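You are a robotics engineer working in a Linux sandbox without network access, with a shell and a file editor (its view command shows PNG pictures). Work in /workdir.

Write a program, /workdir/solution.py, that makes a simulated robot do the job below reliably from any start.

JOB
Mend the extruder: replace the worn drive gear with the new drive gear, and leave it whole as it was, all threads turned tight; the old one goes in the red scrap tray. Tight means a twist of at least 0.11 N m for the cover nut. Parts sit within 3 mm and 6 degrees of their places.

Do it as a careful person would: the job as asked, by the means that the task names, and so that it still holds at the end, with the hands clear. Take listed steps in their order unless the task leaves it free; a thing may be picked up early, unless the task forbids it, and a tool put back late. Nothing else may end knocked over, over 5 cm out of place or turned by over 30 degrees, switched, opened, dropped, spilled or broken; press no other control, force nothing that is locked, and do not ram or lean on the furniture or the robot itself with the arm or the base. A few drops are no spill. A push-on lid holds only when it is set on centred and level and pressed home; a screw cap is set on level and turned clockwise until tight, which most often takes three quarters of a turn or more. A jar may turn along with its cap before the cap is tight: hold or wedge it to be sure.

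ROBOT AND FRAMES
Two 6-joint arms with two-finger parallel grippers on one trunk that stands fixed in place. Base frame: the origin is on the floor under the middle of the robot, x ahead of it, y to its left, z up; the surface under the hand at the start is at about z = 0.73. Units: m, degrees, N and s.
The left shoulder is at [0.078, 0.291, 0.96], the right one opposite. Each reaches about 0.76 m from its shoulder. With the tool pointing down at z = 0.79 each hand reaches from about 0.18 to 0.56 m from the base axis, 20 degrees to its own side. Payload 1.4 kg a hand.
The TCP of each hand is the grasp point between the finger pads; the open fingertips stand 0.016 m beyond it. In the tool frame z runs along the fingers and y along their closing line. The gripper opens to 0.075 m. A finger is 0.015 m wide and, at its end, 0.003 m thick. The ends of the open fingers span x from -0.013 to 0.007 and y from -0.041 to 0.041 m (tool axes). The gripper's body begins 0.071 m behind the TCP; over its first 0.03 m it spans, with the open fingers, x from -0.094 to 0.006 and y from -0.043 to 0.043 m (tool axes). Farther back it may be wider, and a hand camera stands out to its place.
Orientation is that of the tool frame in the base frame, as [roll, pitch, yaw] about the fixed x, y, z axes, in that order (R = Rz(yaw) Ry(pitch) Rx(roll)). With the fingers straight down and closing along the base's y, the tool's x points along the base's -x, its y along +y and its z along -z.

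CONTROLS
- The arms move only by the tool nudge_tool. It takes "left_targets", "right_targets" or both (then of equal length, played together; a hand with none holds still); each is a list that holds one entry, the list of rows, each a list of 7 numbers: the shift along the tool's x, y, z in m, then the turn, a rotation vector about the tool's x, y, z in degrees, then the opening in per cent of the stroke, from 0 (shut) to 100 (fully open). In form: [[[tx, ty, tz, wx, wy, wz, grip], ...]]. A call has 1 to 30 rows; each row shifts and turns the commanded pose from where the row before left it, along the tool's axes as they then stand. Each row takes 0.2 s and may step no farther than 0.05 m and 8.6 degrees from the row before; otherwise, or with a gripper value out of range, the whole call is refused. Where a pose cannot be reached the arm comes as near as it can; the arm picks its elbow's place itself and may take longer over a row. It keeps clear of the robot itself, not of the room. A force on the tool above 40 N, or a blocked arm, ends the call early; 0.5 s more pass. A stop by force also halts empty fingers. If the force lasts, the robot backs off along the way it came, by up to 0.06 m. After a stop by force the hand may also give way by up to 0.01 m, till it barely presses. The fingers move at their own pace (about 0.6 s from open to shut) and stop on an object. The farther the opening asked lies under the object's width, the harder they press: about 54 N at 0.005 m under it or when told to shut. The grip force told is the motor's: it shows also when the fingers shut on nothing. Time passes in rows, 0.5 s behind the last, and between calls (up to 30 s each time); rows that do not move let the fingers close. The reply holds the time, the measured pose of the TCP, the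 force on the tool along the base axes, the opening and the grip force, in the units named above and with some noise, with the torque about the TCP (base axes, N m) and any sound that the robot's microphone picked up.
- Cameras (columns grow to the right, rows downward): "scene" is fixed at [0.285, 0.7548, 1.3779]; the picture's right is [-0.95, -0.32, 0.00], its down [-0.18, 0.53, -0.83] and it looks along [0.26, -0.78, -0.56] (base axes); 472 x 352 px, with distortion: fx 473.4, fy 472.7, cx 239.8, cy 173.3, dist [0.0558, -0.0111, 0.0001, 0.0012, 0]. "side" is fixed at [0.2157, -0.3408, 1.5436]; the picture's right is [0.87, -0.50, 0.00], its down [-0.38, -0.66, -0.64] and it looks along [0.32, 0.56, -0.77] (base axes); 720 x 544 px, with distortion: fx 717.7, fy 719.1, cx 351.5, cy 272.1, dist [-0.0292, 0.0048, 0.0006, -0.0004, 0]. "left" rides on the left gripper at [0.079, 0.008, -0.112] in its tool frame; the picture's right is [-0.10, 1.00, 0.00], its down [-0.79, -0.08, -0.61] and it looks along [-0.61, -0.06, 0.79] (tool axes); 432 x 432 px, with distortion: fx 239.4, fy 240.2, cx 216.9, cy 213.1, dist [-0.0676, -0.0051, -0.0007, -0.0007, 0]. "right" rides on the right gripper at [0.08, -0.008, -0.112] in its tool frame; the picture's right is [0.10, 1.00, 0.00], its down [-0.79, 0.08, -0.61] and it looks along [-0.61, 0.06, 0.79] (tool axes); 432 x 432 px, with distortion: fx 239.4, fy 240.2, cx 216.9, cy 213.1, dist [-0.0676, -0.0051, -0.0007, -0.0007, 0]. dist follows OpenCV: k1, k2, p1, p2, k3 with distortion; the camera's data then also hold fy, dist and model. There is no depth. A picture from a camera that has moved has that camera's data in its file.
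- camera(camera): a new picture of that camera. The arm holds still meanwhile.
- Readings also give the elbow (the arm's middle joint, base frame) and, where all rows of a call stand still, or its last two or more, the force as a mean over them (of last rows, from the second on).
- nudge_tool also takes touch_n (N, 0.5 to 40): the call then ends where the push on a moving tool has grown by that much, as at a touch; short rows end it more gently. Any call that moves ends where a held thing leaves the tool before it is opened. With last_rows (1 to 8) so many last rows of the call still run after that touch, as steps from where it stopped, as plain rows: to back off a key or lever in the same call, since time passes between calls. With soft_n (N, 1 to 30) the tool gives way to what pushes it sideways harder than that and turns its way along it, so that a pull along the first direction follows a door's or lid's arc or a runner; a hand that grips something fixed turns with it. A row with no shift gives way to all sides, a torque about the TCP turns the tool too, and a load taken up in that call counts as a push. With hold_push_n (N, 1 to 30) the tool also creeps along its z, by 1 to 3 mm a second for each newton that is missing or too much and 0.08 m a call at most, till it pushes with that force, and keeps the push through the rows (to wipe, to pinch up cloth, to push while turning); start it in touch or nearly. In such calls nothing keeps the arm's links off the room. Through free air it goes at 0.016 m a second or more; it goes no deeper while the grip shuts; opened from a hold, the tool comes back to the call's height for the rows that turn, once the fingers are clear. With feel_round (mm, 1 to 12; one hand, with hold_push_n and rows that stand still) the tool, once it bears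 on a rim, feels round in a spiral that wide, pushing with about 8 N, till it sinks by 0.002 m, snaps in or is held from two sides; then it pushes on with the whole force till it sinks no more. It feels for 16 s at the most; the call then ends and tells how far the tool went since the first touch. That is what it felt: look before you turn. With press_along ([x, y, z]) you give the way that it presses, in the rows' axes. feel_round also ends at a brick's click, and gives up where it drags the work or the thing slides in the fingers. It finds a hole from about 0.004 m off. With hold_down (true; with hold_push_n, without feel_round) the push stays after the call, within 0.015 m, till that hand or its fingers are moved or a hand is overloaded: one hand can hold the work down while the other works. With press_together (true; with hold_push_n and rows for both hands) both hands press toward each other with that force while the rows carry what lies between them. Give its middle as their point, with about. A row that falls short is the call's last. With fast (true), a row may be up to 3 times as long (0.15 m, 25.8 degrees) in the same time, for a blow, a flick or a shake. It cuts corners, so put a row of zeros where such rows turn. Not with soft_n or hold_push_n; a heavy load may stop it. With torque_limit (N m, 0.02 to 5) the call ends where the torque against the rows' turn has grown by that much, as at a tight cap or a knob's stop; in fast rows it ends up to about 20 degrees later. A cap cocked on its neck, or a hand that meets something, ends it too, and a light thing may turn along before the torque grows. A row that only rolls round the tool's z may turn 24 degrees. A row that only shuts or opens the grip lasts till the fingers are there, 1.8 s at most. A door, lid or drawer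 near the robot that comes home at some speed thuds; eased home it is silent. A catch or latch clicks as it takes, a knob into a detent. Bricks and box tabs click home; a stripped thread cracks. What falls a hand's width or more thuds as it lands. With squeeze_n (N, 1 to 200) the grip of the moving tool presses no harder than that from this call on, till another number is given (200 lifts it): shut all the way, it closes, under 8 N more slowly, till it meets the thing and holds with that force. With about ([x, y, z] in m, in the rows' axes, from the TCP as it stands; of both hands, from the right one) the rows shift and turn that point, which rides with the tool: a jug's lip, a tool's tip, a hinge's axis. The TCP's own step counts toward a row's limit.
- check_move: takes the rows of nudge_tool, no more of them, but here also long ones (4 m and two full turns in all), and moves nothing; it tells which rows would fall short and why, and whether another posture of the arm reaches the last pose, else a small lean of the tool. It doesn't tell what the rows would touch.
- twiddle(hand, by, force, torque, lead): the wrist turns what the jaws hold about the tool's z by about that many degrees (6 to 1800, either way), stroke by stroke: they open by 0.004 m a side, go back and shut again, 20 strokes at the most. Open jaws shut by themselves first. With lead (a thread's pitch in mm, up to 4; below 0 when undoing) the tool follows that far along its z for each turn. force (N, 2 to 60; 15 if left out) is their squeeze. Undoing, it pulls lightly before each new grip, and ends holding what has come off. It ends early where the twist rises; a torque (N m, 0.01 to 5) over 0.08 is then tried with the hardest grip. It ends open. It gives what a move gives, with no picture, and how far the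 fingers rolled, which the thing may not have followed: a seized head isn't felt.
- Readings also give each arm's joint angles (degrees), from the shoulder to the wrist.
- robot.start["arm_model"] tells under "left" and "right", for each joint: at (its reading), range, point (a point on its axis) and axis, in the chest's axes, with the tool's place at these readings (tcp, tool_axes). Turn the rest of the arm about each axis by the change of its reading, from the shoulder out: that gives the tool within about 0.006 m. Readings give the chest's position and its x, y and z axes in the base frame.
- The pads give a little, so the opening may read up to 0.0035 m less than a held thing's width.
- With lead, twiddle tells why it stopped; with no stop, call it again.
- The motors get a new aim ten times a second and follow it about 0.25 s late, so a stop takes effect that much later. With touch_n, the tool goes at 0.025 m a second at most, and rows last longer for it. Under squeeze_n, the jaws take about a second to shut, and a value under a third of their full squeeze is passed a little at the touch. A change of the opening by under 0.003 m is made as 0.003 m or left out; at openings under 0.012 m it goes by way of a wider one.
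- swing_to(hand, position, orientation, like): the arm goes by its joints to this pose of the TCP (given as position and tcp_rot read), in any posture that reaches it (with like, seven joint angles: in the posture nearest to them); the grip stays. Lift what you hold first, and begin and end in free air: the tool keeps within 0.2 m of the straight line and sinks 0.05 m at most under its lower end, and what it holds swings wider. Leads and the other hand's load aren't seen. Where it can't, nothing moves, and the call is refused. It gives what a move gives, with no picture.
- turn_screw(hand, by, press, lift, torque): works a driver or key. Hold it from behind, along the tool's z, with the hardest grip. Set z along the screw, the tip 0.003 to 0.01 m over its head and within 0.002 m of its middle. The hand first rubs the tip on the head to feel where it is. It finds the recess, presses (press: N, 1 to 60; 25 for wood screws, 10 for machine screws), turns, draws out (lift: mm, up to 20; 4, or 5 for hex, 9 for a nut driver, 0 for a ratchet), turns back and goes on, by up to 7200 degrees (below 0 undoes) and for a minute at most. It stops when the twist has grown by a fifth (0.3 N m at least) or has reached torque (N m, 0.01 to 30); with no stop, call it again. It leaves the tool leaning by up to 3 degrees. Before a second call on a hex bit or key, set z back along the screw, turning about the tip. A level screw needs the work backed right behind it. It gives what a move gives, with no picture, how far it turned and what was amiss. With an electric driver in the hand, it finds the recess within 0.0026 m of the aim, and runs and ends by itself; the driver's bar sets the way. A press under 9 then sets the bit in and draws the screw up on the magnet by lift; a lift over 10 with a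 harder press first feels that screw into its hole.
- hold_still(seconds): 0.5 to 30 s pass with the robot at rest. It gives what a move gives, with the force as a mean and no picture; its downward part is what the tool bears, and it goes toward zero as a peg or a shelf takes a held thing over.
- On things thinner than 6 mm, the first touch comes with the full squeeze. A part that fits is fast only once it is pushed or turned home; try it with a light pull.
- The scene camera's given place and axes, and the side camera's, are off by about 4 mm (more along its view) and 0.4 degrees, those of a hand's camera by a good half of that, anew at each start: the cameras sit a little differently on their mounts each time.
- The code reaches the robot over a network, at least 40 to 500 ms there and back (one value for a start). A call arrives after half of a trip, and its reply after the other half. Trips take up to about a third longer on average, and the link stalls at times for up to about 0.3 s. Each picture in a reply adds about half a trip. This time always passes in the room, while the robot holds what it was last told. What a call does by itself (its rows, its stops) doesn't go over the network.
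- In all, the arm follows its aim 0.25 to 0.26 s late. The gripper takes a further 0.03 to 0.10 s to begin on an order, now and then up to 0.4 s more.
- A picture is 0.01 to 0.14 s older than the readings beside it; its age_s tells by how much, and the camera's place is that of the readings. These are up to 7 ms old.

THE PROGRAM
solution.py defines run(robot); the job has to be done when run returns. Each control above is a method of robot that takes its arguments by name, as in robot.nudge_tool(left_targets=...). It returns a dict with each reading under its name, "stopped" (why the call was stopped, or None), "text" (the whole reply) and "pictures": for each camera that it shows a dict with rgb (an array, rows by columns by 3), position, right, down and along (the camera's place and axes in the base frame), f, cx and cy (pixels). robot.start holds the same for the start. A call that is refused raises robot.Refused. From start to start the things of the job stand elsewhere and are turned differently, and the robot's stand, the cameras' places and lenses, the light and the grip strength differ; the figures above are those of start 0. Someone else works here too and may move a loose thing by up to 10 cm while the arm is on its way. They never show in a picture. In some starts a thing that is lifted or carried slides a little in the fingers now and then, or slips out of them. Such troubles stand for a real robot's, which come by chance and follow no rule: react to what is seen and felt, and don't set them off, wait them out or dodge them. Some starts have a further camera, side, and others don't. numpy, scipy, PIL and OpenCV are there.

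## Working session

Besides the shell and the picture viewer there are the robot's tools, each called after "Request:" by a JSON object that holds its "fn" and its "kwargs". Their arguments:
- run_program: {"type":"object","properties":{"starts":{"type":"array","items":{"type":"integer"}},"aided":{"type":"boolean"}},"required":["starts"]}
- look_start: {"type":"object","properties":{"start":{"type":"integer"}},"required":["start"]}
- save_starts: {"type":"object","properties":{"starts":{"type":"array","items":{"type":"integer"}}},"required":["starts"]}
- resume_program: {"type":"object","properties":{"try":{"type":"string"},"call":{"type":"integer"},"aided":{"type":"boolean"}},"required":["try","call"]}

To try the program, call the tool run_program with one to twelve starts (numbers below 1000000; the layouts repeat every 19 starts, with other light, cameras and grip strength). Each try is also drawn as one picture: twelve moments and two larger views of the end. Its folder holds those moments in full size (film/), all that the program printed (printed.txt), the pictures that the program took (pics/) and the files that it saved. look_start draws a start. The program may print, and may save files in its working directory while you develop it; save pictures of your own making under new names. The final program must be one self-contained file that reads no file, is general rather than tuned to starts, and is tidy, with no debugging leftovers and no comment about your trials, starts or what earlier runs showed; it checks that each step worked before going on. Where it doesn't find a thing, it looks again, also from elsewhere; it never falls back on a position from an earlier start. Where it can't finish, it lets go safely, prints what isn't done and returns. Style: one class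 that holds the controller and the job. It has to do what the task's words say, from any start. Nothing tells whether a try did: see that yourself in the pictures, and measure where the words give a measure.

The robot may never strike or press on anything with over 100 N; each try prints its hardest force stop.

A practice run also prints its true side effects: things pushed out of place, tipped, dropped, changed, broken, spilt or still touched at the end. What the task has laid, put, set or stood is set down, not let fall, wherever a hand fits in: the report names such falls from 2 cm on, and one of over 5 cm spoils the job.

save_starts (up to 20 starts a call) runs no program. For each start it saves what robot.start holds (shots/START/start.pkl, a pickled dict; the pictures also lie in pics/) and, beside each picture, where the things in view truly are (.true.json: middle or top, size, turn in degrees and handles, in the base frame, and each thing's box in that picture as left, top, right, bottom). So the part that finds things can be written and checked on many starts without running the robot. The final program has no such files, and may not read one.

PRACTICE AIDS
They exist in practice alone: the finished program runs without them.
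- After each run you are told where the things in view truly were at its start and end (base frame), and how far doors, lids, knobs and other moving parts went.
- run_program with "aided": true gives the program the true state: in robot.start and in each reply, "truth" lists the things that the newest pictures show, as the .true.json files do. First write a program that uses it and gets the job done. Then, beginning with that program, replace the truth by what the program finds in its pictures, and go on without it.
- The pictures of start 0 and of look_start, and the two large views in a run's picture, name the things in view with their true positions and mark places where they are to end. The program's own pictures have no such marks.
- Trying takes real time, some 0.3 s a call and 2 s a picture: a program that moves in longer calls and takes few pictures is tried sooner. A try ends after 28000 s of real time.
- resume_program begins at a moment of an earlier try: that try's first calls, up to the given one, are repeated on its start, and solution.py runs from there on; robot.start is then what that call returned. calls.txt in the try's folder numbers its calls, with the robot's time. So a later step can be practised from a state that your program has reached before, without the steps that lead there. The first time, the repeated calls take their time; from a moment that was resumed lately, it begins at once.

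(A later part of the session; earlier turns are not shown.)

```bash
cd /workdir && cmp mender.py runs/036_start38/solution.py && cp mender.py solution.py && cp mender.py mender_v036.py && wc mender.py && sed -n 1,330p mender.py
```

```text
 1428  9606 79451 mender.py
"""Replaces the extruder's worn drive gear, with the left arm and the camera on its hand.

Poses are 4 x 4 matrices, lengths millimetres. The extruder's own frame lies on the motor shaft, at the
cover's underside, with y along the cover. A part's own frame lies in the middle of its underside.
"""
from itertools import chain, product
from types import SimpleNamespace

import cv2
import numpy as np
from scipy.optimize import least_squares
from scipy.spatial import ConvexHull
from scipy.spatial.transform import Rotation


def frame(rotation=np.eye(3), place=(0, 0, 0)):
    pose = np.eye(4)
    pose[:3, :3], pose[:3, 3] = rotation, place
    return pose


def shift(x, y, z):
    return frame(place=(x, y, z))


def up(z):
    return shift(0, 0, z)


def turn(vector):
    return Rotation.from_rotvec(vector).as_matrix()


def unturn(rotation):
    return Rotation.from_matrix(rotation).as_rotvec()


def spin(degrees, axis=2):
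    return frame(turn(np.eye(3)[axis] * np.radians(degrees)))


def inv(pose):
    return frame(pose[:3, :3].T, -pose[:3, :3].T @ pose[:3, 3])


def carry(pose, points):
    return np.asarray(points) @ pose[:3, :3].T + pose[:3, 3]


def square(matrix):
    """The rotation nearest to a rounded one."""
    u, _, v = np.linalg.svd(matrix)
    return u @ v


def bump(pose, step):
    return pose @ frame(turn(step[3:]), step[:3])


def gap(a, b):
    """The shift and the rotation vector that lead from pose b to pose a."""
    return np.r_[a[:3, 3] - b[:3, 3], unturn(a[:3, :3] @ b[:3, :3].T)]


def bridge(pose, step):
    """The pose that lies such a gap away."""
    return frame(turn(step[3:]) @ pose[:3, :3], pose[:3, 3] + step[:3])


def yaw_of(pose):
    """The heading of a part, or of the hand: the y axis of either is level."""
    return np.degrees(np.arctan2(-pose[0, 1], pose[1, 1]))


def tilt_of(pose):
    return np.degrees(np.arccos(np.clip(pose[2, 2], -1, 1)))


def level(pose):
    return frame(place=pose[:3, 3]) @ spin(yaw_of(pose))


def hand(yaw, lean):
    """The tool with its fingertips under a grasp point, leaning back. At 20 degrees the fingers' wedge points down."""
    back = 15.5 * np.sin(np.radians(lean)) - 2 * np.cos(np.radians(lean))
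    return spin(yaw) @ shift(-back, 0, 0) @ spin(-lean, 1) @ frame(np.diag([-1.0, 1, -1]))


def box(middle, size):
    return 'box', np.array(middle, float), np.array(size) / 2


def drum(x, y, foot, top, radius, kind='drum'):
    return kind, np.array([x, y, (foot + top) / 2]), np.array([radius, radius, (top - foot) / 2])


# The extruder and what it stands on.
BODY = [box((0, 0, -20), (46.8, 88.5, 6)), drum(0, 0, -17, 21, 2.5)] + [
    shape for y in (-35, 35) for shape in (drum(0, y, -17, 0, 6.95), drum(0, y, 0, 13.6, 2.5))]
FILAMENT_PATH = [drum(0, -16.5, -11, -5.1, 6.7)] + [
    shape for k in (-1, 1) for shape in (box((k * 19.9, -13.6, -10), (8, 10, 14)), box((k * 28.3, -13.6, -9), (8.8, 5.4, 5.4)))]
GEAR = [drum(0, 0, 0, 16, 7.5), drum(0, 0, 15.99, 16, 2.8), drum(0, 0, 0, 0.01, 2.8)]
COVER = [box((0, 0, 4), (44, 90, 8))] + [drum(0, y, 7.99, 8, radius) for y, radius in ((-35, 3.2), (0, 3.75), (35, 3.2))]
NUT = [drum(0, 0, 3.3, 14, 11.5, 'ribbed'), drum(0, 0, 0, 3.3, 7.2)]
WHEEL = [drum(0, 0, 0, 13, 15.2, 'ribbed')]
MOTOR = box((0, 0, -42), (60, 60, 38))
BULK = box((0, 0, -17), (68, 92, 88))
BOARD = box((10, 0, -65.5), (240, 560, 9))
BOARD_Z, TABLE_Z, TRAVEL_Z = -61, -70, 72
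TABLE_IN_BASE = 730
THREAD_LENGTH, THREAD_TURN, TIGHT = 4.5, 2170, 0.3

# Hue from and to, saturation from and to.
COLOURS = {'blue': (200, 245, 0.4, 1), 'orange': (14, 42, 0.56, 1), 'brass': (33, 62, 0.56, 1), 'red': (-14, 11, 0.5, 1),
           'steel': (0, 360, 0, 0.3), 'dull steel': (0, 360, 0, 0.5)}

# The arm and its hand.
JOINTS = [0, 1, 3, 4, 5, 6]
DITHER = np.radians([0.42, 1.0, -1.0, 0.85, 0.5, 0.7])
STIFFNESS = np.array([75, 75, 75, 14, 10, 10]) * 1e3
FINGER_EDGES = [[(7, 2.44, 15), (7, 7.42, -12.84), (7, 22.94, -50)],
                [(-4.45, 0.09, 14), (-16.72, 0.05, 0), (-40.6, 1.76, -26)],
                [(7, 1, 13.9), (7, 2.2, 13.9)]]
FINGER_SECTIONS = [[(7, 0, 15), (7, 2.6, 15), (-3, 0, 16), (-3, 2.6, 16)],
                   [(7, 0, -13), (7, 7.5, -13), (-29, 0, -13), (-29, 7.5, -13)],
                   [(7, 0, -62), (7, 27, -56), (-75, 0, -62), (-75, 24, -62)]]
PALM = box((-44, 0, -110), (102, 130, 102))
CAMERA = box((80, 8, -118), (44, 44, 44))


class ExtruderRepair:
    """Moves the soft arm by what the hand camera sees. A lost part raises LookupError, a dead end RuntimeError."""

    def __init__(self, robot):
        self.robot = robot
        self.last = start = robot.start
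        chest = frame(square(np.array(start['chest axes']).T), np.array(start['chest position']) * 1e3)
        model = start['arm_model']['left']
        axes = np.array(model['axis'])[JOINTS] @ chest[:3, :3].T
        self.arm = SimpleNamespace(
            zero=np.radians(model['at'])[JOINTS], limits=np.radians(model['range'])[JOINTS].T,
            points=carry(chest, np.array(model['point'])[JOINTS] * 1e3), axes=axes / np.linalg.norm(axes, axis=1)[:, None],
            tool=chest @ frame(square(np.array(model['tool_axes']).T), np.array(model['tcp']) * 1e3))
        self.aim = {side: self.read(side) for side in ('left', 'right')}
        self.opening = 75.0
        self.offsets = np.zeros(6)  # true joint angles less the read ones
        self.fingers = np.eye(4)  # the true TCP in the frame of the modelled one
        self.rest = np.zeros(6)  # the gap that these two left at the last look
        self.doubt = 0.5  # how far the next resting pose may correct the aim, which a stop leaves unsure
        self.given_mount = inv(self.read()) @ self.camera_pose(start['pictures']['left'])
        self.mount = self.find_mount(start['pictures']['left'])
        self.fixed_cameras = [name for name in ('scene', 'side') if name in start['pictures']]
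        self.extruder = self.tray = self.holding = None
        self.path_shapes = []
        self.lean = 20  # of the hand at work

        def part(name, shapes, width, colour, hold, seat, pin, yaws=(), place='seat'):
            """hold: the TCP over its underside. pin: the top of its pin. yaws: the hand's at its seat.

            place is one of seat, hand, loose, tray and lost; rise is its height over the seat while on its pin.
            """
            return SimpleNamespace(name=name, shapes=shapes, width=width, colour=colour, hold=hold, seat=seat, yaws=yaws,
                                   entry=pin - seat[2, 3], place=place, rise=0.0, pose=None, held=None, trust=0,
                                   grounded=False, sized=False, doubted=False, mirages=[], spot=None, quality=0)

        self.wheel = part('feed wheel', WHEEL, 30, 'blue', 19.5, up(12), 21.5, (-55, 55, -125, 125))
        self.nuts = [part(f'cover nut {k + 1}', NUT, 23, 'steel', 20, shift(0, y, 8), 14.5) for k, y in enumerate((35, -35))]
        self.cover = part('cover', COVER, 44, 'orange', 17.8, up(0), 21.5, (-90, 90))
        self.worn = part('worn gear', GEAR, 15, 'dull steel', 25.5, up(-17), 21.5, (-90, 90))
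        self.gear = part('new gear', GEAR, 15, 'brass', 25.5, up(-17), 21.5, (-90, 90), 'lost')
        self.knobs = [*self.nuts, self.wheel]
        self.parts = [self.gear, self.worn, self.cover, *self.knobs]
        self.steps = ([('survey', None)] + [('take_off', p) for p in (self.wheel, *self.nuts, self.cover)]
                      + [('scrap', self.worn)] + [('put_on', p) for p in (self.gear, self.cover, *self.nuts, self.wheel)])

    # ------------------------------------------------------------------ kinematics

    def read(self, side='left'):
        rotation = Rotation.from_euler('xyz', self.last[side + '_tcp_rot'], degrees=True).as_matrix()
        return frame(rotation, np.array(self.last[side + '_position']) * 1e3)

    def forward(self, angles):
        """The tool's pose and Jacobian."""
        pose, points, axes = np.eye(4), [], []
        for point, axis, rotation in zip(self.arm.points, self.arm.axes, turn(self.arm.axes * (angles - self.arm.zero)[:, None])):
            points.append(carry(pose, point))
            axes.append(pose[:3, :3] @ axis)
            pose = pose @ frame(rotation, point - rotation @ point)
        pose = pose @ self.arm.tool
        return pose, np.vstack([np.cross(axes, pose[:3, 3] - points).T, np.transpose(axes)])

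    def fk(self, angles):
        return self.forward(angles)[0]

    def ik(self, pose):
        way = pose[:2, 3] - self.arm.points[0, :2]
        angles = np.radians([-self.heading(way), 40, 70, 50, 90, 0])
        scale = np.array([1e-3] * 3 + [1] * 3)
        for _ in range(40):
            now, jacobian = self.forward(angles)
            error, jacobian = gap(pose, now) * scale, jacobian * scale[:, None]
            if np.abs(error).max() < 1e-6:
                break
            step = np.linalg.solve(jacobian.T @ jacobian + 1e-5 * np.eye(6), jacobian.T @ error)
            angles = angles + step * min(1, 0.4 / np.abs(step).max())
        return angles

    @staticmethod
    def heading(way):
        return np.degrees(np.arctan2(way[1], way[0]))

    def reaches(self, pose, spare=22):
        """Whether the arm gets there, with the elbow bent by spare degrees at least."""
        pose = pose @ inv(self.fingers)
        angles = self.ik(pose)
        low, high = self.arm.limits + self.offsets + np.radians([[4], [-4]])
        return (np.abs(gap(pose, self.fk(angles))).max() < 0.01 and angles[2] > np.radians(spare)
                and (angles > low).all() and (angles < high).all())

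    def tool(self, angles=None):
        """Where the tool truly is, now or at these read joint angles."""
        angles = self.ik(self.read()) if angles is None else angles
        return bridge(self.fk(angles + self.offsets) @ self.fingers, self.rest)

    # ------------------------------------------------------------------ moving

    def order(self, pose, push=0.0, dither=0.0):
        """The command that brings the tool to pose and has it push straight down there with so many newtons."""
        angles = self.ik(bridge(pose, -self.rest) @ inv(self.fingers))
        yielding = -push * self.forward(angles)[1][2] / STIFFNESS
        low, high = self.arm.limits + np.radians([[2], [-2]])
        return self.fk(np.clip(angles - self.offsets + yielding + DITHER * dither, low, high))

    def send(self, commands, side='left', **options):
        """Plays commanded poses, a row each; a number is a row that sets the opening. False where it was stopped."""
        for first in range(0, len(commands), 30):
            rows, aim = [], self.aim[side]
            for command in commands[first:first + 30]:
                if np.isscalar(command):
                    self.opening, command = float(np.clip(command, 0, 75)), aim
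                step = inv(aim) @ command
                slide, twist = step[:3, 3].round(1), np.degrees(unturn(step[:3, :3])).round(2)
                aim = aim @ frame(turn(np.radians(twist)), slide)
                rows.append([*map(float, (slide / 1e3).round(4)), *map(float, twist), self.opening / 0.75])
            fast = any(np.linalg.norm(row[:3]) > 0.0499 or np.linalg.norm(row[3:6]) > 8.55 for row in rows)
            self.last = self.robot.nudge_tool(**{side + '_targets': [rows]}, **options, **({'fast': True} if fast else {}))
            stopped = self.last['stopped'] or 'out of reach' in self.last['text']
            self.aim[side], self.doubt = (self.read(side), 1.0) if stopped else (aim, self.doubt)
            if self.holding and ('left the tool' in self.last['text'] or not self.grips(self.holding)):
                self.lose(self.holding, self.tool() @ self.holding.held)
            if stopped:
                return False
        return True

    def lose(self, part, pose):
        part.place, part.pose, part.grounded, self.holding = 'lost', pose, False, None
        raise LookupError(f'the {part.name} is not where it should be')

    def grips(self, part):
        return -4 < self.last['left_width'] * 1e3 - part.width < 2

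    def line(self, a, b, step=25.0):
        """Poses from a to b, step apart."""
        way = gap(b, a)
        count = int(np.ceil(max(np.linalg.norm(way[:3]) / step, np.degrees(np.linalg.norm(way[3:])) / 7.5, 1)))
        return [bridge(a, way * t) for t in np.linspace(0, 1, count + 1)[1:]]

    def shaken(self, pose, push=0.0, rows=10, size=1.0):
        """A fading dither about the pose, which leaves no joint stuck to one side."""
        return [self.order(pose, push, size * (1 - k / rows) * (-1) ** k) for k in range(rows + 1)]

    def settle(self, pose, before=()):
        """Goes to a pose in free air. False where it was stopped."""
        commands = list(before) or self.line(self.aim['left'], self.order(pose), 12)
        if not self.send(commands + self.shaken(pose)):
            return False
        miss = np.clip(gap(self.read(), self.aim['left']), -15 * self.doubt, 15 * self.doubt)
        self.aim['left'] = bridge(self.aim['left'], self.doubt * miss)
        self.doubt = max(0.15, self.doubt / (1 + self.doubt))
        return True

    def glide(self, pose, step=2.0, push=0.0):
        """Creeps along a straight line, under dither so that the tool gives way to what guides it."""
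        path = self.line(self.tool(), pose, step)
        commands = [self.order(p, push * (k + 1) / len(path), 0.7 * (-1) ** (len(path) - k)) for k, p in enumerate(path)]
        self.send(commands + self.shaken(pose, push, 6, 0.7))

    def raised(self, pose):
        """The pose over this one that is clear of all things."""
        height = TRAVEL_Z + (TABLE_IN_BASE - TABLE_Z if self.extruder is None else self.extruder[2, 3])
        return up(max(height - pose[2, 3], 0)) @ pose

    def route(self, pose, opening):
        """The commands that rise over everything, cross, and come down on pose."""
        start = self.tool()
        if np.hypot(*gap(pose, start)[:2]) < 12 and np.linalg.norm(gap(pose, start)[3:]) < 0.15:
            a, b = (up(max(start[2, 3], pose[2, 3]) - p[2, 3]) @ p for p in (start, pose))
        else:
            self.rest = np.zeros(6)
            start = self.tool()
            a, b = self.raised(start), self.raised(pose)
        first, final = self.ik(a), self.ik(b)
        count = int(np.ceil(max(np.linalg.norm(gap(a, b)[:3]) / 35, np.degrees(np.abs(final - first)).max() / 12, 1)))
        across = [frame(self.fk(first + (final - first) * t)[:3, :3], a[:3, 3] + (b - a)[:3, 3] * t)
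                  for t in np.linspace(0, 1, count + 1)[1:]]
        commands = self.line(self.aim['left'], self.order(start), 30)[:-1]
        commands += [self.order(p) for p in self.line(start, a, 18) + [a] + across + [b]]
        commands += [] if opening is None else [opening]
        return commands + [self.order(p) for p in self.line(b, pose, 15)]

    def travel(self, pose, opening=None, exactly=True):
        for _ in range(3):
            commands = self.route(pose, opening)
            if self.settle(pose, commands) if exactly else self.send(commands):
                return
        raise RuntimeError('the arm does not get through')

    def park_right_arm(self):
        rest = shift(270, -360, 960) @ hand(0, 0)
        self.send(self.line(self.aim['right'], rest, 40), 'right')

    # ------------------------------------------------------------------ outlines in pictures

    @staticmethod
    def camera_pose(picture):
        return frame(square(np.array([picture['right'], picture['down'], picture['along']]).T), np.array(picture['position']) * 1e3)

    @staticmethod
    def project(picture, points):
        k1, k2, p1, p2, k3 = picture.get('dist', np.zeros(5))
```

```bash
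cd /workdir && sed -n 330,720p mender.py
```

```text
        k1, k2, p1, p2, k3 = picture.get('dist', np.zeros(5))
        depth = np.maximum(points[..., 2], 0.1)
        x, y = points[..., 0] / depth, points[..., 1] / depth
        r = np.minimum(x * x + y * y, 2.5)
        d = 1 + r * (k1 + r * (k2 + r * k3))
        return np.stack([picture['f'] * (x * d + 2 * p1 * x * y + p2 * (r + 2 * x * x)) + picture['cx'],
                         picture.get('fy', picture['f']) * (y * d + p1 * (r + 2 * y * y) + 2 * p2 * x * y) + picture['cy']], -1)

    @staticmethod
    def rays(picture, pixels):
        lens = np.array([[picture['f'], 0, picture['cx']], [0, picture.get('fy', picture['f']), picture['cy']], [0, 0, 1]])
        flat = cv2.undistortPoints(np.asarray(pixels, float).reshape(-1, 1, 2), lens, np.array(picture.get('dist', np.zeros(5)), float))
        return np.c_[flat.reshape(-1, 2), np.ones(len(flat))]

    def on_plane(self, picture, pixels, height):
        """Where the pixels' rays meet a level plane."""
        eye = picture['eye']
        rays = self.rays(picture, pixels) @ eye[:3, :3].T
        return eye[:3, 3] + rays * ((height - eye[2, 3]) / np.minimum(rays[:, 2], -0.05))[:, None]

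    @staticmethod
    def outline(shape, eye, step):
        """Points on the edges that a shape shows to the eye, and the edges' directions there."""
        kind, middle, half = shape
        if kind == 'edge':
            way = half - middle
            count = max(3, int(np.linalg.norm(way) / step))
            return middle + way * np.linspace(0.08, 0.92, count)[:, None], np.tile(way / np.linalg.norm(way), (count, 1))
        eye, points, ways = eye - middle, [], []

        def straight(base, axis, trim):
            along = np.linspace(-1, 1, max(2, int(2 * half[axis] / step))) * max(half[axis] - trim, half[axis] * 0.3)
            points.append(base + np.outer(along, np.eye(3)[axis]))
            ways.append(np.tile(np.eye(3)[axis], (len(along), 1)))

        if kind == 'box':
            for a in range(3):
                for signs in ((1, 1), (1, -1), (-1, 1), (-1, -1)):
                    corner = np.insert(np.array(signs, float), a, 0)
                    if (eye * corner > half).any():
                        straight(corner * half, a, 1.8)
        else:
            count = 72 if kind == 'ribbed' else max(12, int(2 * np.pi * half[0] / step))
            angle = (np.arange(count) + 0.5) * 2 * np.pi / count
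            out = np.c_[np.cos(angle), np.sin(angle), 0 * angle]
            depth = 0.052 * half[0] * (kind == 'ribbed')
            radius = half[0] - depth * (1.45 - np.cos(12 * angle))
            along = np.cross([0, 0, 1], out) * radius[:, None] - out * (8 * depth * np.sin(12 * angle))[:, None]
            for k in (-1, 1):
                seen = (out @ eye > half[0] + 0.3 * np.hypot(*eye[:2]) * (depth > 0)) | (eye[2] * k > half[2])
                points.append((out * radius[:, None] + [0, 0, k * half[2]])[seen])
                ways.append((along / np.linalg.norm(along, axis=1)[:, None])[seen])
                side = np.arctan2(eye[1], eye[0]) + k * np.arccos(min(1, half[0] / np.hypot(*eye[:2])))
                out_side = np.array([np.cos(side), np.sin(side), 0])
                straight(out_side * (out @ out_side * radius).max() if depth else out_side * half[0], 2, 1)
        return np.vstack(points) + middle, np.vstack(ways)

    @staticmethod
    def hides(shape, eye, points, grow):
        """Which points lie behind a shape, seen from the eye."""
        kind, middle, half = shape
        if kind == 'edge':
            return np.zeros(len(points), bool)
        ways = np.where(np.abs(points - eye) < 1e-9, 1e-9, points - eye)
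        if kind == 'hull':
            slope = ways @ middle.T
            cross = (grow - middle @ eye - half) / np.where(np.abs(slope) < 1e-9, 1e-9, slope)
            enter, leave = np.where(slope < 0, cross, -9).max(1), np.where(slope >= 0, cross, 9).min(1)
        else:
            eye, half = eye - middle, half + grow
            near, far = np.sort([(-half - eye) / ways, (half - eye) / ways], axis=0)
            enter, leave = near.max(1), far.min(1)
            if kind != 'box':
                a, b = (ways[:, :2] ** 2).sum(1), ways[:, :2] @ eye[:2]
                root = b * b - a * (eye[:2] @ eye[:2] - half[0] ** 2)
                enter = np.maximum((-b - np.sqrt(np.abs(root))) / a, near[:, 2])
                leave = np.where(root > 0, np.minimum((-b + np.sqrt(np.abs(root))) / a, far[:, 2]), -1)
        return (enter < leave) & (leave > 0) & (enter < 0.999 - 2.5 * grow / np.linalg.norm(ways, axis=1))

    @staticmethod
    def finger_corners(width):
        return [(np.array(a + b) + [0, width / 2, 0]) * [1, k, 1] for k in (-1, 1) for a, b in zip(FINGER_SECTIONS, FINGER_SECTIONS[1:])]

    def hidden(self, things, points, grow=1.0):
        """Which points lie behind any of the things: pairs of a pose and shapes, all in the camera's frame."""
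        behind = np.zeros(len(points), bool)
        for pose, shapes in things:
            for shape in shapes:
                behind |= self.hides(shape, inv(pose)[:3, 3], carry(inv(pose), points), grow)
        return behind

    def visible_edges(self, pose, shapes, things, step):
        eye = inv(pose)[:3, 3]
        outlines = [self.outline(shape, eye, step) for shape in shapes]
        points, ways = (np.vstack(x) for x in zip(*outlines))
        owner = np.repeat(np.arange(len(shapes)), [len(o[0]) for o in outlines])
        seen = ~self.hidden(things, carry(pose, points))
        for k, shape in enumerate(shapes):
            seen &= ~(self.hides(shape, eye, points, 0.5) & (owner != k))
        return points[seen], ways[seen]

    def edges_in_picture(self, picture, pose, points, ways):
        """The points' pixels, the unit normals of their edges, and which of them lie in the picture."""
        points = carry(pose, points)
        pixels = self.project(picture, points)
        along = self.project(picture, points + ways @ pose[:3, :3].T * 0.1) - pixels
        normals = along[:, ::-1] * [1, -1] / (np.linalg.norm(along, axis=1)[:, None] + 1e-12)
        inside = (pixels > 3).all(1) & (pixels < np.array(picture['rgb'].shape[1::-1]) - 4).all(1)
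        return pixels, normals, inside & (points[:, 2] > 20) & ((points[:, :2] ** 2).sum(1) < 2.4 * points[:, 2] ** 2)

    @staticmethod
    def nearest_edges(picture, pixels, normals, reach):
        """The picture's edge across each pixel and its weight. Its exact place is found in linear light."""
        steps = np.arange(-reach - 1.5, reach + 1.51, 0.5)
        image, profiles = picture['rgb'].astype(np.float32), []
        for aside in (-1, 0, 1):
            grid = (pixels[:, None] + normals[:, None] * steps[:, None] + normals[:, None, ::-1] * [-aside, aside]).astype(np.float32)
            profiles.append(cv2.remap(image, grid[..., 0], grid[..., 1], cv2.INTER_CUBIC, borderMode=cv2.BORDER_REPLICATE))
        profile, askew = np.mean(profiles, 0), np.linalg.norm(profiles[2] - profiles[0], axis=2)[:, 2:-2]
        steps, rows = steps[2:-2], np.arange(len(pixels))
        slope = np.linalg.norm(profile[:, 4:] - profile[:, :-4], axis=2)
        peak = (slope[:, 1:-1] >= slope[:, :-2]) & (slope[:, 1:-1] > slope[:, 2:])
        score = peak * np.minimum(slope[:, 1:-1], 60) * np.exp(-(steps[1:-1] / reach) ** 2)
        best = score.argmax(1) + 1
        weight = np.minimum(slope[rows, best], 60) / 60 * (peak.any(1) & (slope[rows, best] > np.maximum(10, 1.1 * askew[rows, best])))
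        slope = np.linalg.norm(profile[:, 4:] ** 2 - profile[:, :-4] ** 2, axis=2)
        best = np.clip(best + np.argmax([slope[rows, best + k] for k in (-1, 0, 1)], 0) - 1, 1, len(steps) - 2)
        a, b, c = (slope[rows, best + k] for k in (-1, 0, 1))
        across = steps[best] + np.clip(0.25 * (a - c) / np.minimum(a - 2 * b + c, -1e-6), -0.4, 0.4)
        return pixels + normals * across[:, None], weight

    def slide_to_match(self, picture, pose, shapes, things, reach):
        """Shifts a pose across the view by up to reach pixels, to where its outline meets most edges."""
        if 'edges' not in picture:
            image = cv2.GaussianBlur(picture['rgb'].astype(np.float32), (0, 0), 0.8)
            dx, dy = cv2.Sobel(image, cv2.CV_32F, 1, 0) / 4, cv2.Sobel(image, cv2.CV_32F, 0, 1) / 4
            slopes = [np.linalg.norm(dx * np.cos(a) + dy * np.sin(a), axis=2) for a in np.arange(8) * np.pi / 8]
            picture['edges'] = [cv2.GaussianBlur(np.clip(slopes[k] - slopes[k - 4], 0, 40), (0, 0), 1.0) for k in range(8)]
        points, ways = self.visible_edges(pose, shapes, things, 2)
        pixels, normals, inside = self.edges_in_picture(picture, pose, points, ways)
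        if not inside.any():
            return pose
        maps = [np.pad(edges, reach, constant_values=8) for edges in picture['edges']]
        kinds = np.round(np.arctan2(normals[inside, 1], normals[inside, 0]) * 8 / np.pi).astype(int) % 8
        score = sum(maps[k][y:y + 2 * reach + 1, x:x + 2 * reach + 1] for (x, y), k in zip(pixels[inside].round().astype(int), kinds))
        best = np.array(np.unravel_index(score.argmax(), score.shape))[::-1] - reach
        middle = carry(pose, points[inside]).mean(0)
        ray = self.rays(picture, self.project(picture, middle) + best)[0]
        return frame(place=ray * np.linalg.norm(middle) / np.linalg.norm(ray) - middle) @ pose

    def fit(self, picture, pose, shapes, things, freedom, expected=None, reaches=(4, 3, 2, 2, 2), step=1.5):
        """Fits a pose in the camera's frame to the picture's edges. Returns it, and the share of its outline that fits.

        freedom is how far it is likely to lie from the expected pose: mm along its axes, then degrees about them.
        """
        expected = pose if expected is None else expected
        offset = inv(expected) @ pose
        state = np.r_[offset[:3, 3], unturn(offset[:3, :3])]
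        stiffness = 1 / np.r_[freedom[:3], np.radians(freedom[3:])] ** 2
        for reach in reaches:
            points, ways = self.visible_edges(pose, shapes, things, step)
            if len(points) < 6:
                return pose, 0.0
            pixels, normals, inside = self.edges_in_picture(picture, pose, points, ways)
            found, weight = self.nearest_edges(picture, pixels, normals, reach)
            weight, scale = weight * inside, max(0.5, reach * 0.3)

            def misses(x):
                return ((self.project(picture, carry(bump(expected, x), points)) - found) * normals).sum(1)

            for _ in range(3):
                miss = misses(state)
                jacobian = np.array([misses(state + d) - miss for d in np.eye(6) * 1e-5]).T * 1e5
                robust = weight / (1 + (miss / scale) ** 2) ** 2 / scale ** 2
                state = state - np.linalg.solve(jacobian.T @ (jacobian * robust[:, None]) + np.diag(stiffness),
                                                jacobian.T @ (robust * miss) + stiffness * state)
            pose = bump(expected, state)
        return pose, ((np.abs(misses(state)) < 0.8) & (weight > 0)).sum() / max(inside.sum(), 20)

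    def fit_part(self, picture, pose, part, things, freedom, expected=None):
        """Like fit, from several starts, since one rib or edge is easily taken for the next."""
        expected, kind = pose if expected is None else expected, part.shapes[0][0]
        others = {'ribbed': [spin(phase) for phase in (7.5, 15, -7.5)], 'box': [shift(0, y, 0) for y in (-7, -3, 3, 7)]}
        fits = (self.fit(picture, pose @ other, part.shapes, things, freedom, expected, (3, 2, 2, 2), 1.0)
                for other in [np.eye(4)] + others.get(kind, []))
        return max(fits, key=lambda result: result[1])

    def find_mount(self, picture):
        """Where the camera truly sits on the hand, from the outline of the fingers."""
        width = self.last['left_width'] * 1e3
        lines = [(np.array(corners) + [0, width / 2, 0]) * [1, k, 1] for k in (-1, 1) for corners in FINGER_EDGES]
        shapes = [('edge', a, b) for corners in lines for a, b in zip(corners, corners[1:])]
        starts = [self.slide_to_match(picture, up(z) @ inv(self.given_mount), shapes, [], 12) for z in (-4, 0, 4)]
        fits = [self.fit(picture, pose, shapes, [], (10, 10, 10, 0.12, 0.12, 0.12), None, (5, 3, 2, 2), 2) for pose in starts]
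        return inv(max(fits, key=lambda result: result[1])[0])

    def own_shapes(self):
        """The hand, and what it holds, as things in its camera's way."""
        hulls = [ConvexHull(corners).equations for corners in self.finger_corners(self.last['left_width'] * 1e3)]
        load = [(inv(self.mount) @ self.holding.held, self.holding.shapes[:1])] if self.holding else []
        return [(inv(self.mount), [('hull', h[:, :3], h[:, 3]) for h in hulls] + [PALM])], load

    def snap(self, picture=None):
        """A picture of the hand camera, with its true pose (eye) and what of the hand and its load is in the way."""
        picture = picture or self.robot.camera(camera='left')['pictures']['left']
        picture['joints'] = self.ik(self.camera_pose(picture) @ inv(self.given_mount))
        picture['eye'] = self.tool(picture['joints']) @ self.mount
        if self.holding:
            self.follow_load(picture, self.holding)
        picture['hand'], picture['load'] = self.own_shapes()
        return picture

    def snap_fixed(self, name, picture=None):
        picture = picture or self.robot.camera(camera=name)['pictures'][name]
        picture.update(eye=self.camera_pose(picture), hand=[], load=[])
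        return picture

    def shows(self, picture, points):
        """Which points of the room a picture shows."""
        seen, things = carry(inv(picture['eye']), points), picture['hand'] + picture['load']
        things += [] if self.extruder is None else [(inv(picture['eye']) @ self.extruder, [BULK])]
        pixels = self.project(picture, seen)
        inside = (seen[:, 2] > 20) & (pixels > 3).all(1) & (pixels < np.array(picture['rgb'].shape[1::-1]) - 4).all(1)
        return inside & ~self.hidden(things, seen, 3)

    def overviews(self, point, radius):
        """Pictures of the table round a point: from the hand, each of what is yet unseen, then from the fixed cameras."""
        if not self.holding and self.opening < 75:
            self.travel(self.raised(self.tool()), 75, False)
        grid = np.array([(x, y, 0) for x in np.linspace(-2, 2, 17) for y in np.linspace(-2, 2, 17)])
        ground, wanted = (*point[:2], TABLE_IN_BASE + 20) + grid * radius, 1 / (1 + np.linalg.norm(grid, axis=1) ** 6)
        centre = shift(*point[:2], TABLE_IN_BASE + 170) @ spin(self.heading(point[:2] - self.arm.points[0, :2]))
        picture, views = dict(self.robot.start['pictures']['left']), []
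        picture['hand'], picture['load'] = self.own_shapes()
        for ahead, aside, yaw, lean in product((-240, -160, -80, 0, 60), (-140, -70, 0, 70, 140), (-50, 0, 50), (0, 15, 30)):
            pose = centre @ shift(ahead, aside, 0) @ hand(yaw, lean)
            if pose[0, 3] > 200 and self.reaches(pose, 30):
                picture['eye'] = pose @ self.mount
                rays = picture['eye'][:3, 3] - ground
                views.append((pose, self.shows(picture, ground) * rays[:, 2] / np.linalg.norm(rays, axis=1) ** 1.5))
        for _ in range(min(4, len(views))):
            pose, shown = views.pop(np.argmax([shown @ wanted for _, shown in views]))
            wanted = np.where(shown > 0, 0.1, 1) * wanted
            self.travel(pose, None if self.holding else 75, False)
            yield self.snap()
        for name in self.fixed_cameras:
            yield self.snap_fixed(name)

    def follow_load(self, picture, part):
        """Refines where the part sits in the fingers. Along the view one picture tells little, so that is averaged."""
        old, fingers = inv(self.mount) @ part.held, self.own_shapes()[0]
        play = (2, 2, 1) if part is self.cover else (0.1, 0.1, 20)
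        new, part.quality = self.fit_part(picture, old, part, fingers, (3, 3, 3, *play))
        if part.quality < 0.62:
            moved = self.slide_to_match(picture, old, part.shapes, fingers, 16)
            moved, quality = self.fit_part(picture, moved, part, fingers, (6, 6, 6, 6, 6, play[2]), old)
            if quality > part.quality + 0.1:
                new, part.quality = moved, quality
        if part.quality < 0.4:
            return
        before, after = carry(old, part.shapes[0][1]), carry(new, part.shapes[0][1])
        ray = before / np.linalg.norm(before)
        along = ray * (ray @ (after - before))
        part.trust = 1 if np.linalg.norm(after - before - along) > 0.8 else part.trust + 1
        part.held = self.mount @ frame(place=-along * (1 - 1 / part.trust)) @ new

    def rescale(self, part, farther):
        """Learns how large the held part looks, given that it is so much farther from the camera than it seemed."""
        middle = part.shapes[0][1]
        ray = carry(part.held, middle) - self.mount[:3, 3]
        share = np.clip(farther, -4, 4) / np.linalg.norm(ray)
        part.shapes = [(kind, at + (at - middle) * share, half * (1 + share)) for kind, at, half in part.shapes]
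        part.held = frame(place=ray * share) @ part.held

    # ------------------------------------------------------------------ finding things

    @staticmethod
    def colour_mask(picture, colour):
        if colour not in picture:
            image = cv2.GaussianBlur(picture['rgb'].astype(np.float32) / 255, (0, 0), 0.6)
            hue, saturation, value = cv2.split(cv2.cvtColor(image, cv2.COLOR_RGB2HSV))
            low, high, least, most = COLOURS[colour]
            picture[colour] = ((hue - low) % 360 < high - low) & (saturation >= least) & (saturation <= most) & (value > 0.12)
        return picture[colour]

    def blobs(self, picture, colour, height):
        """Patches of a colour, laid on a level plane: their middle, their area as seen face on, and their pixels."""
        count, labels, stats, middles = cv2.connectedComponentsWithStats(self.colour_mask(picture, colour).astype(np.uint8))
        for k in range(1, count):
            if stats[k, 4] >= 4:
                middle = self.on_plane(picture, middles[k], height)[0]
                depth = carry(inv(picture['eye']), middle)
                area = stats[k, 4] * (depth[2] / picture['f']) ** 2 * depth[2] / np.linalg.norm(depth)
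                yield middle, area, np.argwhere(labels == k)[:, ::-1]

    def in_reach(self, point):
        return np.hypot(*(point[:2] - self.arm.points[0, :2])) < 720 and 150 < point[0] < 650 and point[1] < 550

    def spot_extruder(self, picture):
        """Guesses of the extruder's pose, best first: a blue wheel in the middle of an orange bar."""
        height = TABLE_IN_BASE - TABLE_Z
        orange = self.colour_mask(picture, 'orange').astype(np.float32)
        grid = np.array([(x, y, 5) for x in range(-40, 41, 4) for y in range(-60, 61, 4)], float)
        bar, beside = (np.abs(grid[:, :2]) < (22, 45)).all(1), (np.abs(grid[:, :2]) > (26, 50)).any(1)
        guesses = []
        for middle, area, _ in self.blobs(picture, 'blue', height + 19):
            if 350 < area < 1500 and self.in_reach(middle):
                poses = [shift(*middle[:2], height) @ spin(yaw) for yaw in range(-90, 90, 3)]
                pixels = self.project(picture, np.array([carry(inv(picture['eye']) @ pose, grid) for pose in poses])).astype(np.float32)
                seen = cv2.remap(orange, pixels[..., 0], pixels[..., 1], cv2.INTER_LINEAR)
                scores = seen[:, bar].mean(1) - seen[:, beside].mean(1)
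                guesses.append((scores.max(), poses[scores.argmax()]))
        return [pose for score, pose in sorted(guesses, key=lambda guess: -guess[0]) if score > 0.1]

    def seated(self, pose, parts):
        """Those of the parts that sit on the extruder, as things in the way."""
        return [(pose @ part.seat @ up(part.rise), part.shapes[:1]) for part in parts if part.place == 'seat']

    def measure_extruder(self, picture, reach, freedom, depths=(0,)):
        """The extruder's pose in the camera's frame and the fit's quality. The cover has play, so the body counts."""
        expected = inv(picture['eye']) @ self.extruder
        things, body, covered = picture['hand'] + picture['load'], BODY + self.path_shapes, self.cover.place == 'seat'
        gears = [drum(0, 0, -17, -1, 7.4) for part in (self.gear, self.worn) if part.place == 'seat']
        shapes, on_top = (COVER[:1] + BODY[:1], self.knobs) if covered else (body + gears, [])
        starts = [frame(place=expected[:3, 3] * depth / np.linalg.norm(expected[:3, 3])) @ expected for depth in depths]
        starts = [expected] + [self.slide_to_match(picture, pose, shapes, things + self.seated(pose, on_top), reach) for pose in starts]
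        fits = (self.fit(picture, pose, shapes, things + self.seated(pose, on_top), freedom, expected) for pose in starts)
        pose, quality = max(fits, key=lambda result: result[1])
        if covered and self.path_shapes:
            things += self.seated(pose, self.parts)
            pose = self.fit(picture, pose, body, things, (0.8, 0.8, 0.03, 0.03, 0.03, 0.8), None, (3, 2.5, 2, 2), 1)[0]
        return pose, quality

    def sight(self, tilt):
        """Takes a picture, and corrects the tool's pose by where it shows the extruder, if it does: returns both."""
        self.rest = self.rest * [1, 1, 1, 0, 0, 1]
        picture, fits, depths = self.snap(), [], (-8, -4, 0, 4, 8)
        for enough, *search in ((0.53, 12, (2, 2, 1.5, tilt, tilt, 1)), (0.45, 12, (3, 3, 3, tilt + 0.3, tilt + 0.3, 1), depths),
                                (0.4, 30, (10, 10, 10, 2, 2, 4), depths)):
            fits.append(self.measure_extruder(picture, *search))
            pose, quality = max(fits, key=lambda result: result[1])
            if quality > enough:
                picture['eye'] = self.extruder @ inv(pose)
                self.rest = np.zeros(6)
                self.rest = gap(picture['eye'] @ inv(self.mount), self.tool(picture['joints']))
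                return picture, True
        return picture, False

    def look(self):
        """Corrects the tool's pose in free air."""
        if not self.sight(0.2)[1]:
            self.find_extruder()
            raise LookupError('the extruder was out of sight')

    def find_extruder(self):
        """Looks for the extruder again, from farther off."""
        for picture in self.overviews(self.extruder[:3, 3] - (70, 0, 0), 90):
            pose, quality = self.measure_extruder(picture, 100, (20, 20, 5, 1, 1, 8))
            if quality > 0.45:
                place = level(picture['eye'] @ pose)
                if np.hypot(*gap(place, self.extruder)[:2]) > 10:
                    self.extruder = up(self.extruder[2, 3] - place[2, 3]) @ place
                return
        raise RuntimeError('the extruder is not to be found')

    def align(self, target, tolerance):
        """Goes to target(), and looks and corrects till the tool is there."""
        for _ in range(3):
            self.settle(target())
            self.look()
            error = gap(self.tool(), target())
            if np.hypot(*error[:2]) < tolerance and abs(error[2]) < 2.5:
                return

    def over_extruder(self, point, margin=0):
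        return (np.abs(carry(inv(self.extruder), point)[:2]) < np.array([24, 45]) + margin).all()

    def over_tray(self, point):
        return self.tray is not None and (np.abs(carry(inv(self.tray.pose), point)[:2]) < self.tray.half).all()

    def floor_at(self, point):
        """The height of the board, or of the table beside it."""
        on_board = (np.abs(carry(inv(self.extruder), point) - BOARD[1]) < BOARD[2])[:2].all()
        return self.extruder[2, 3] + (BOARD_Z if on_board else TABLE_Z)

    def under(self, point):
        """Where a part would come to rest below a point."""
        if self.over_extruder(point):
            return np.r_[point[:2], self.extruder[2, 3] + (8 if self.cover.place == 'seat' else -17)]
        return np.r_[point[:2], self.floor_at(point) + 4 * self.over_tray(point)]
```

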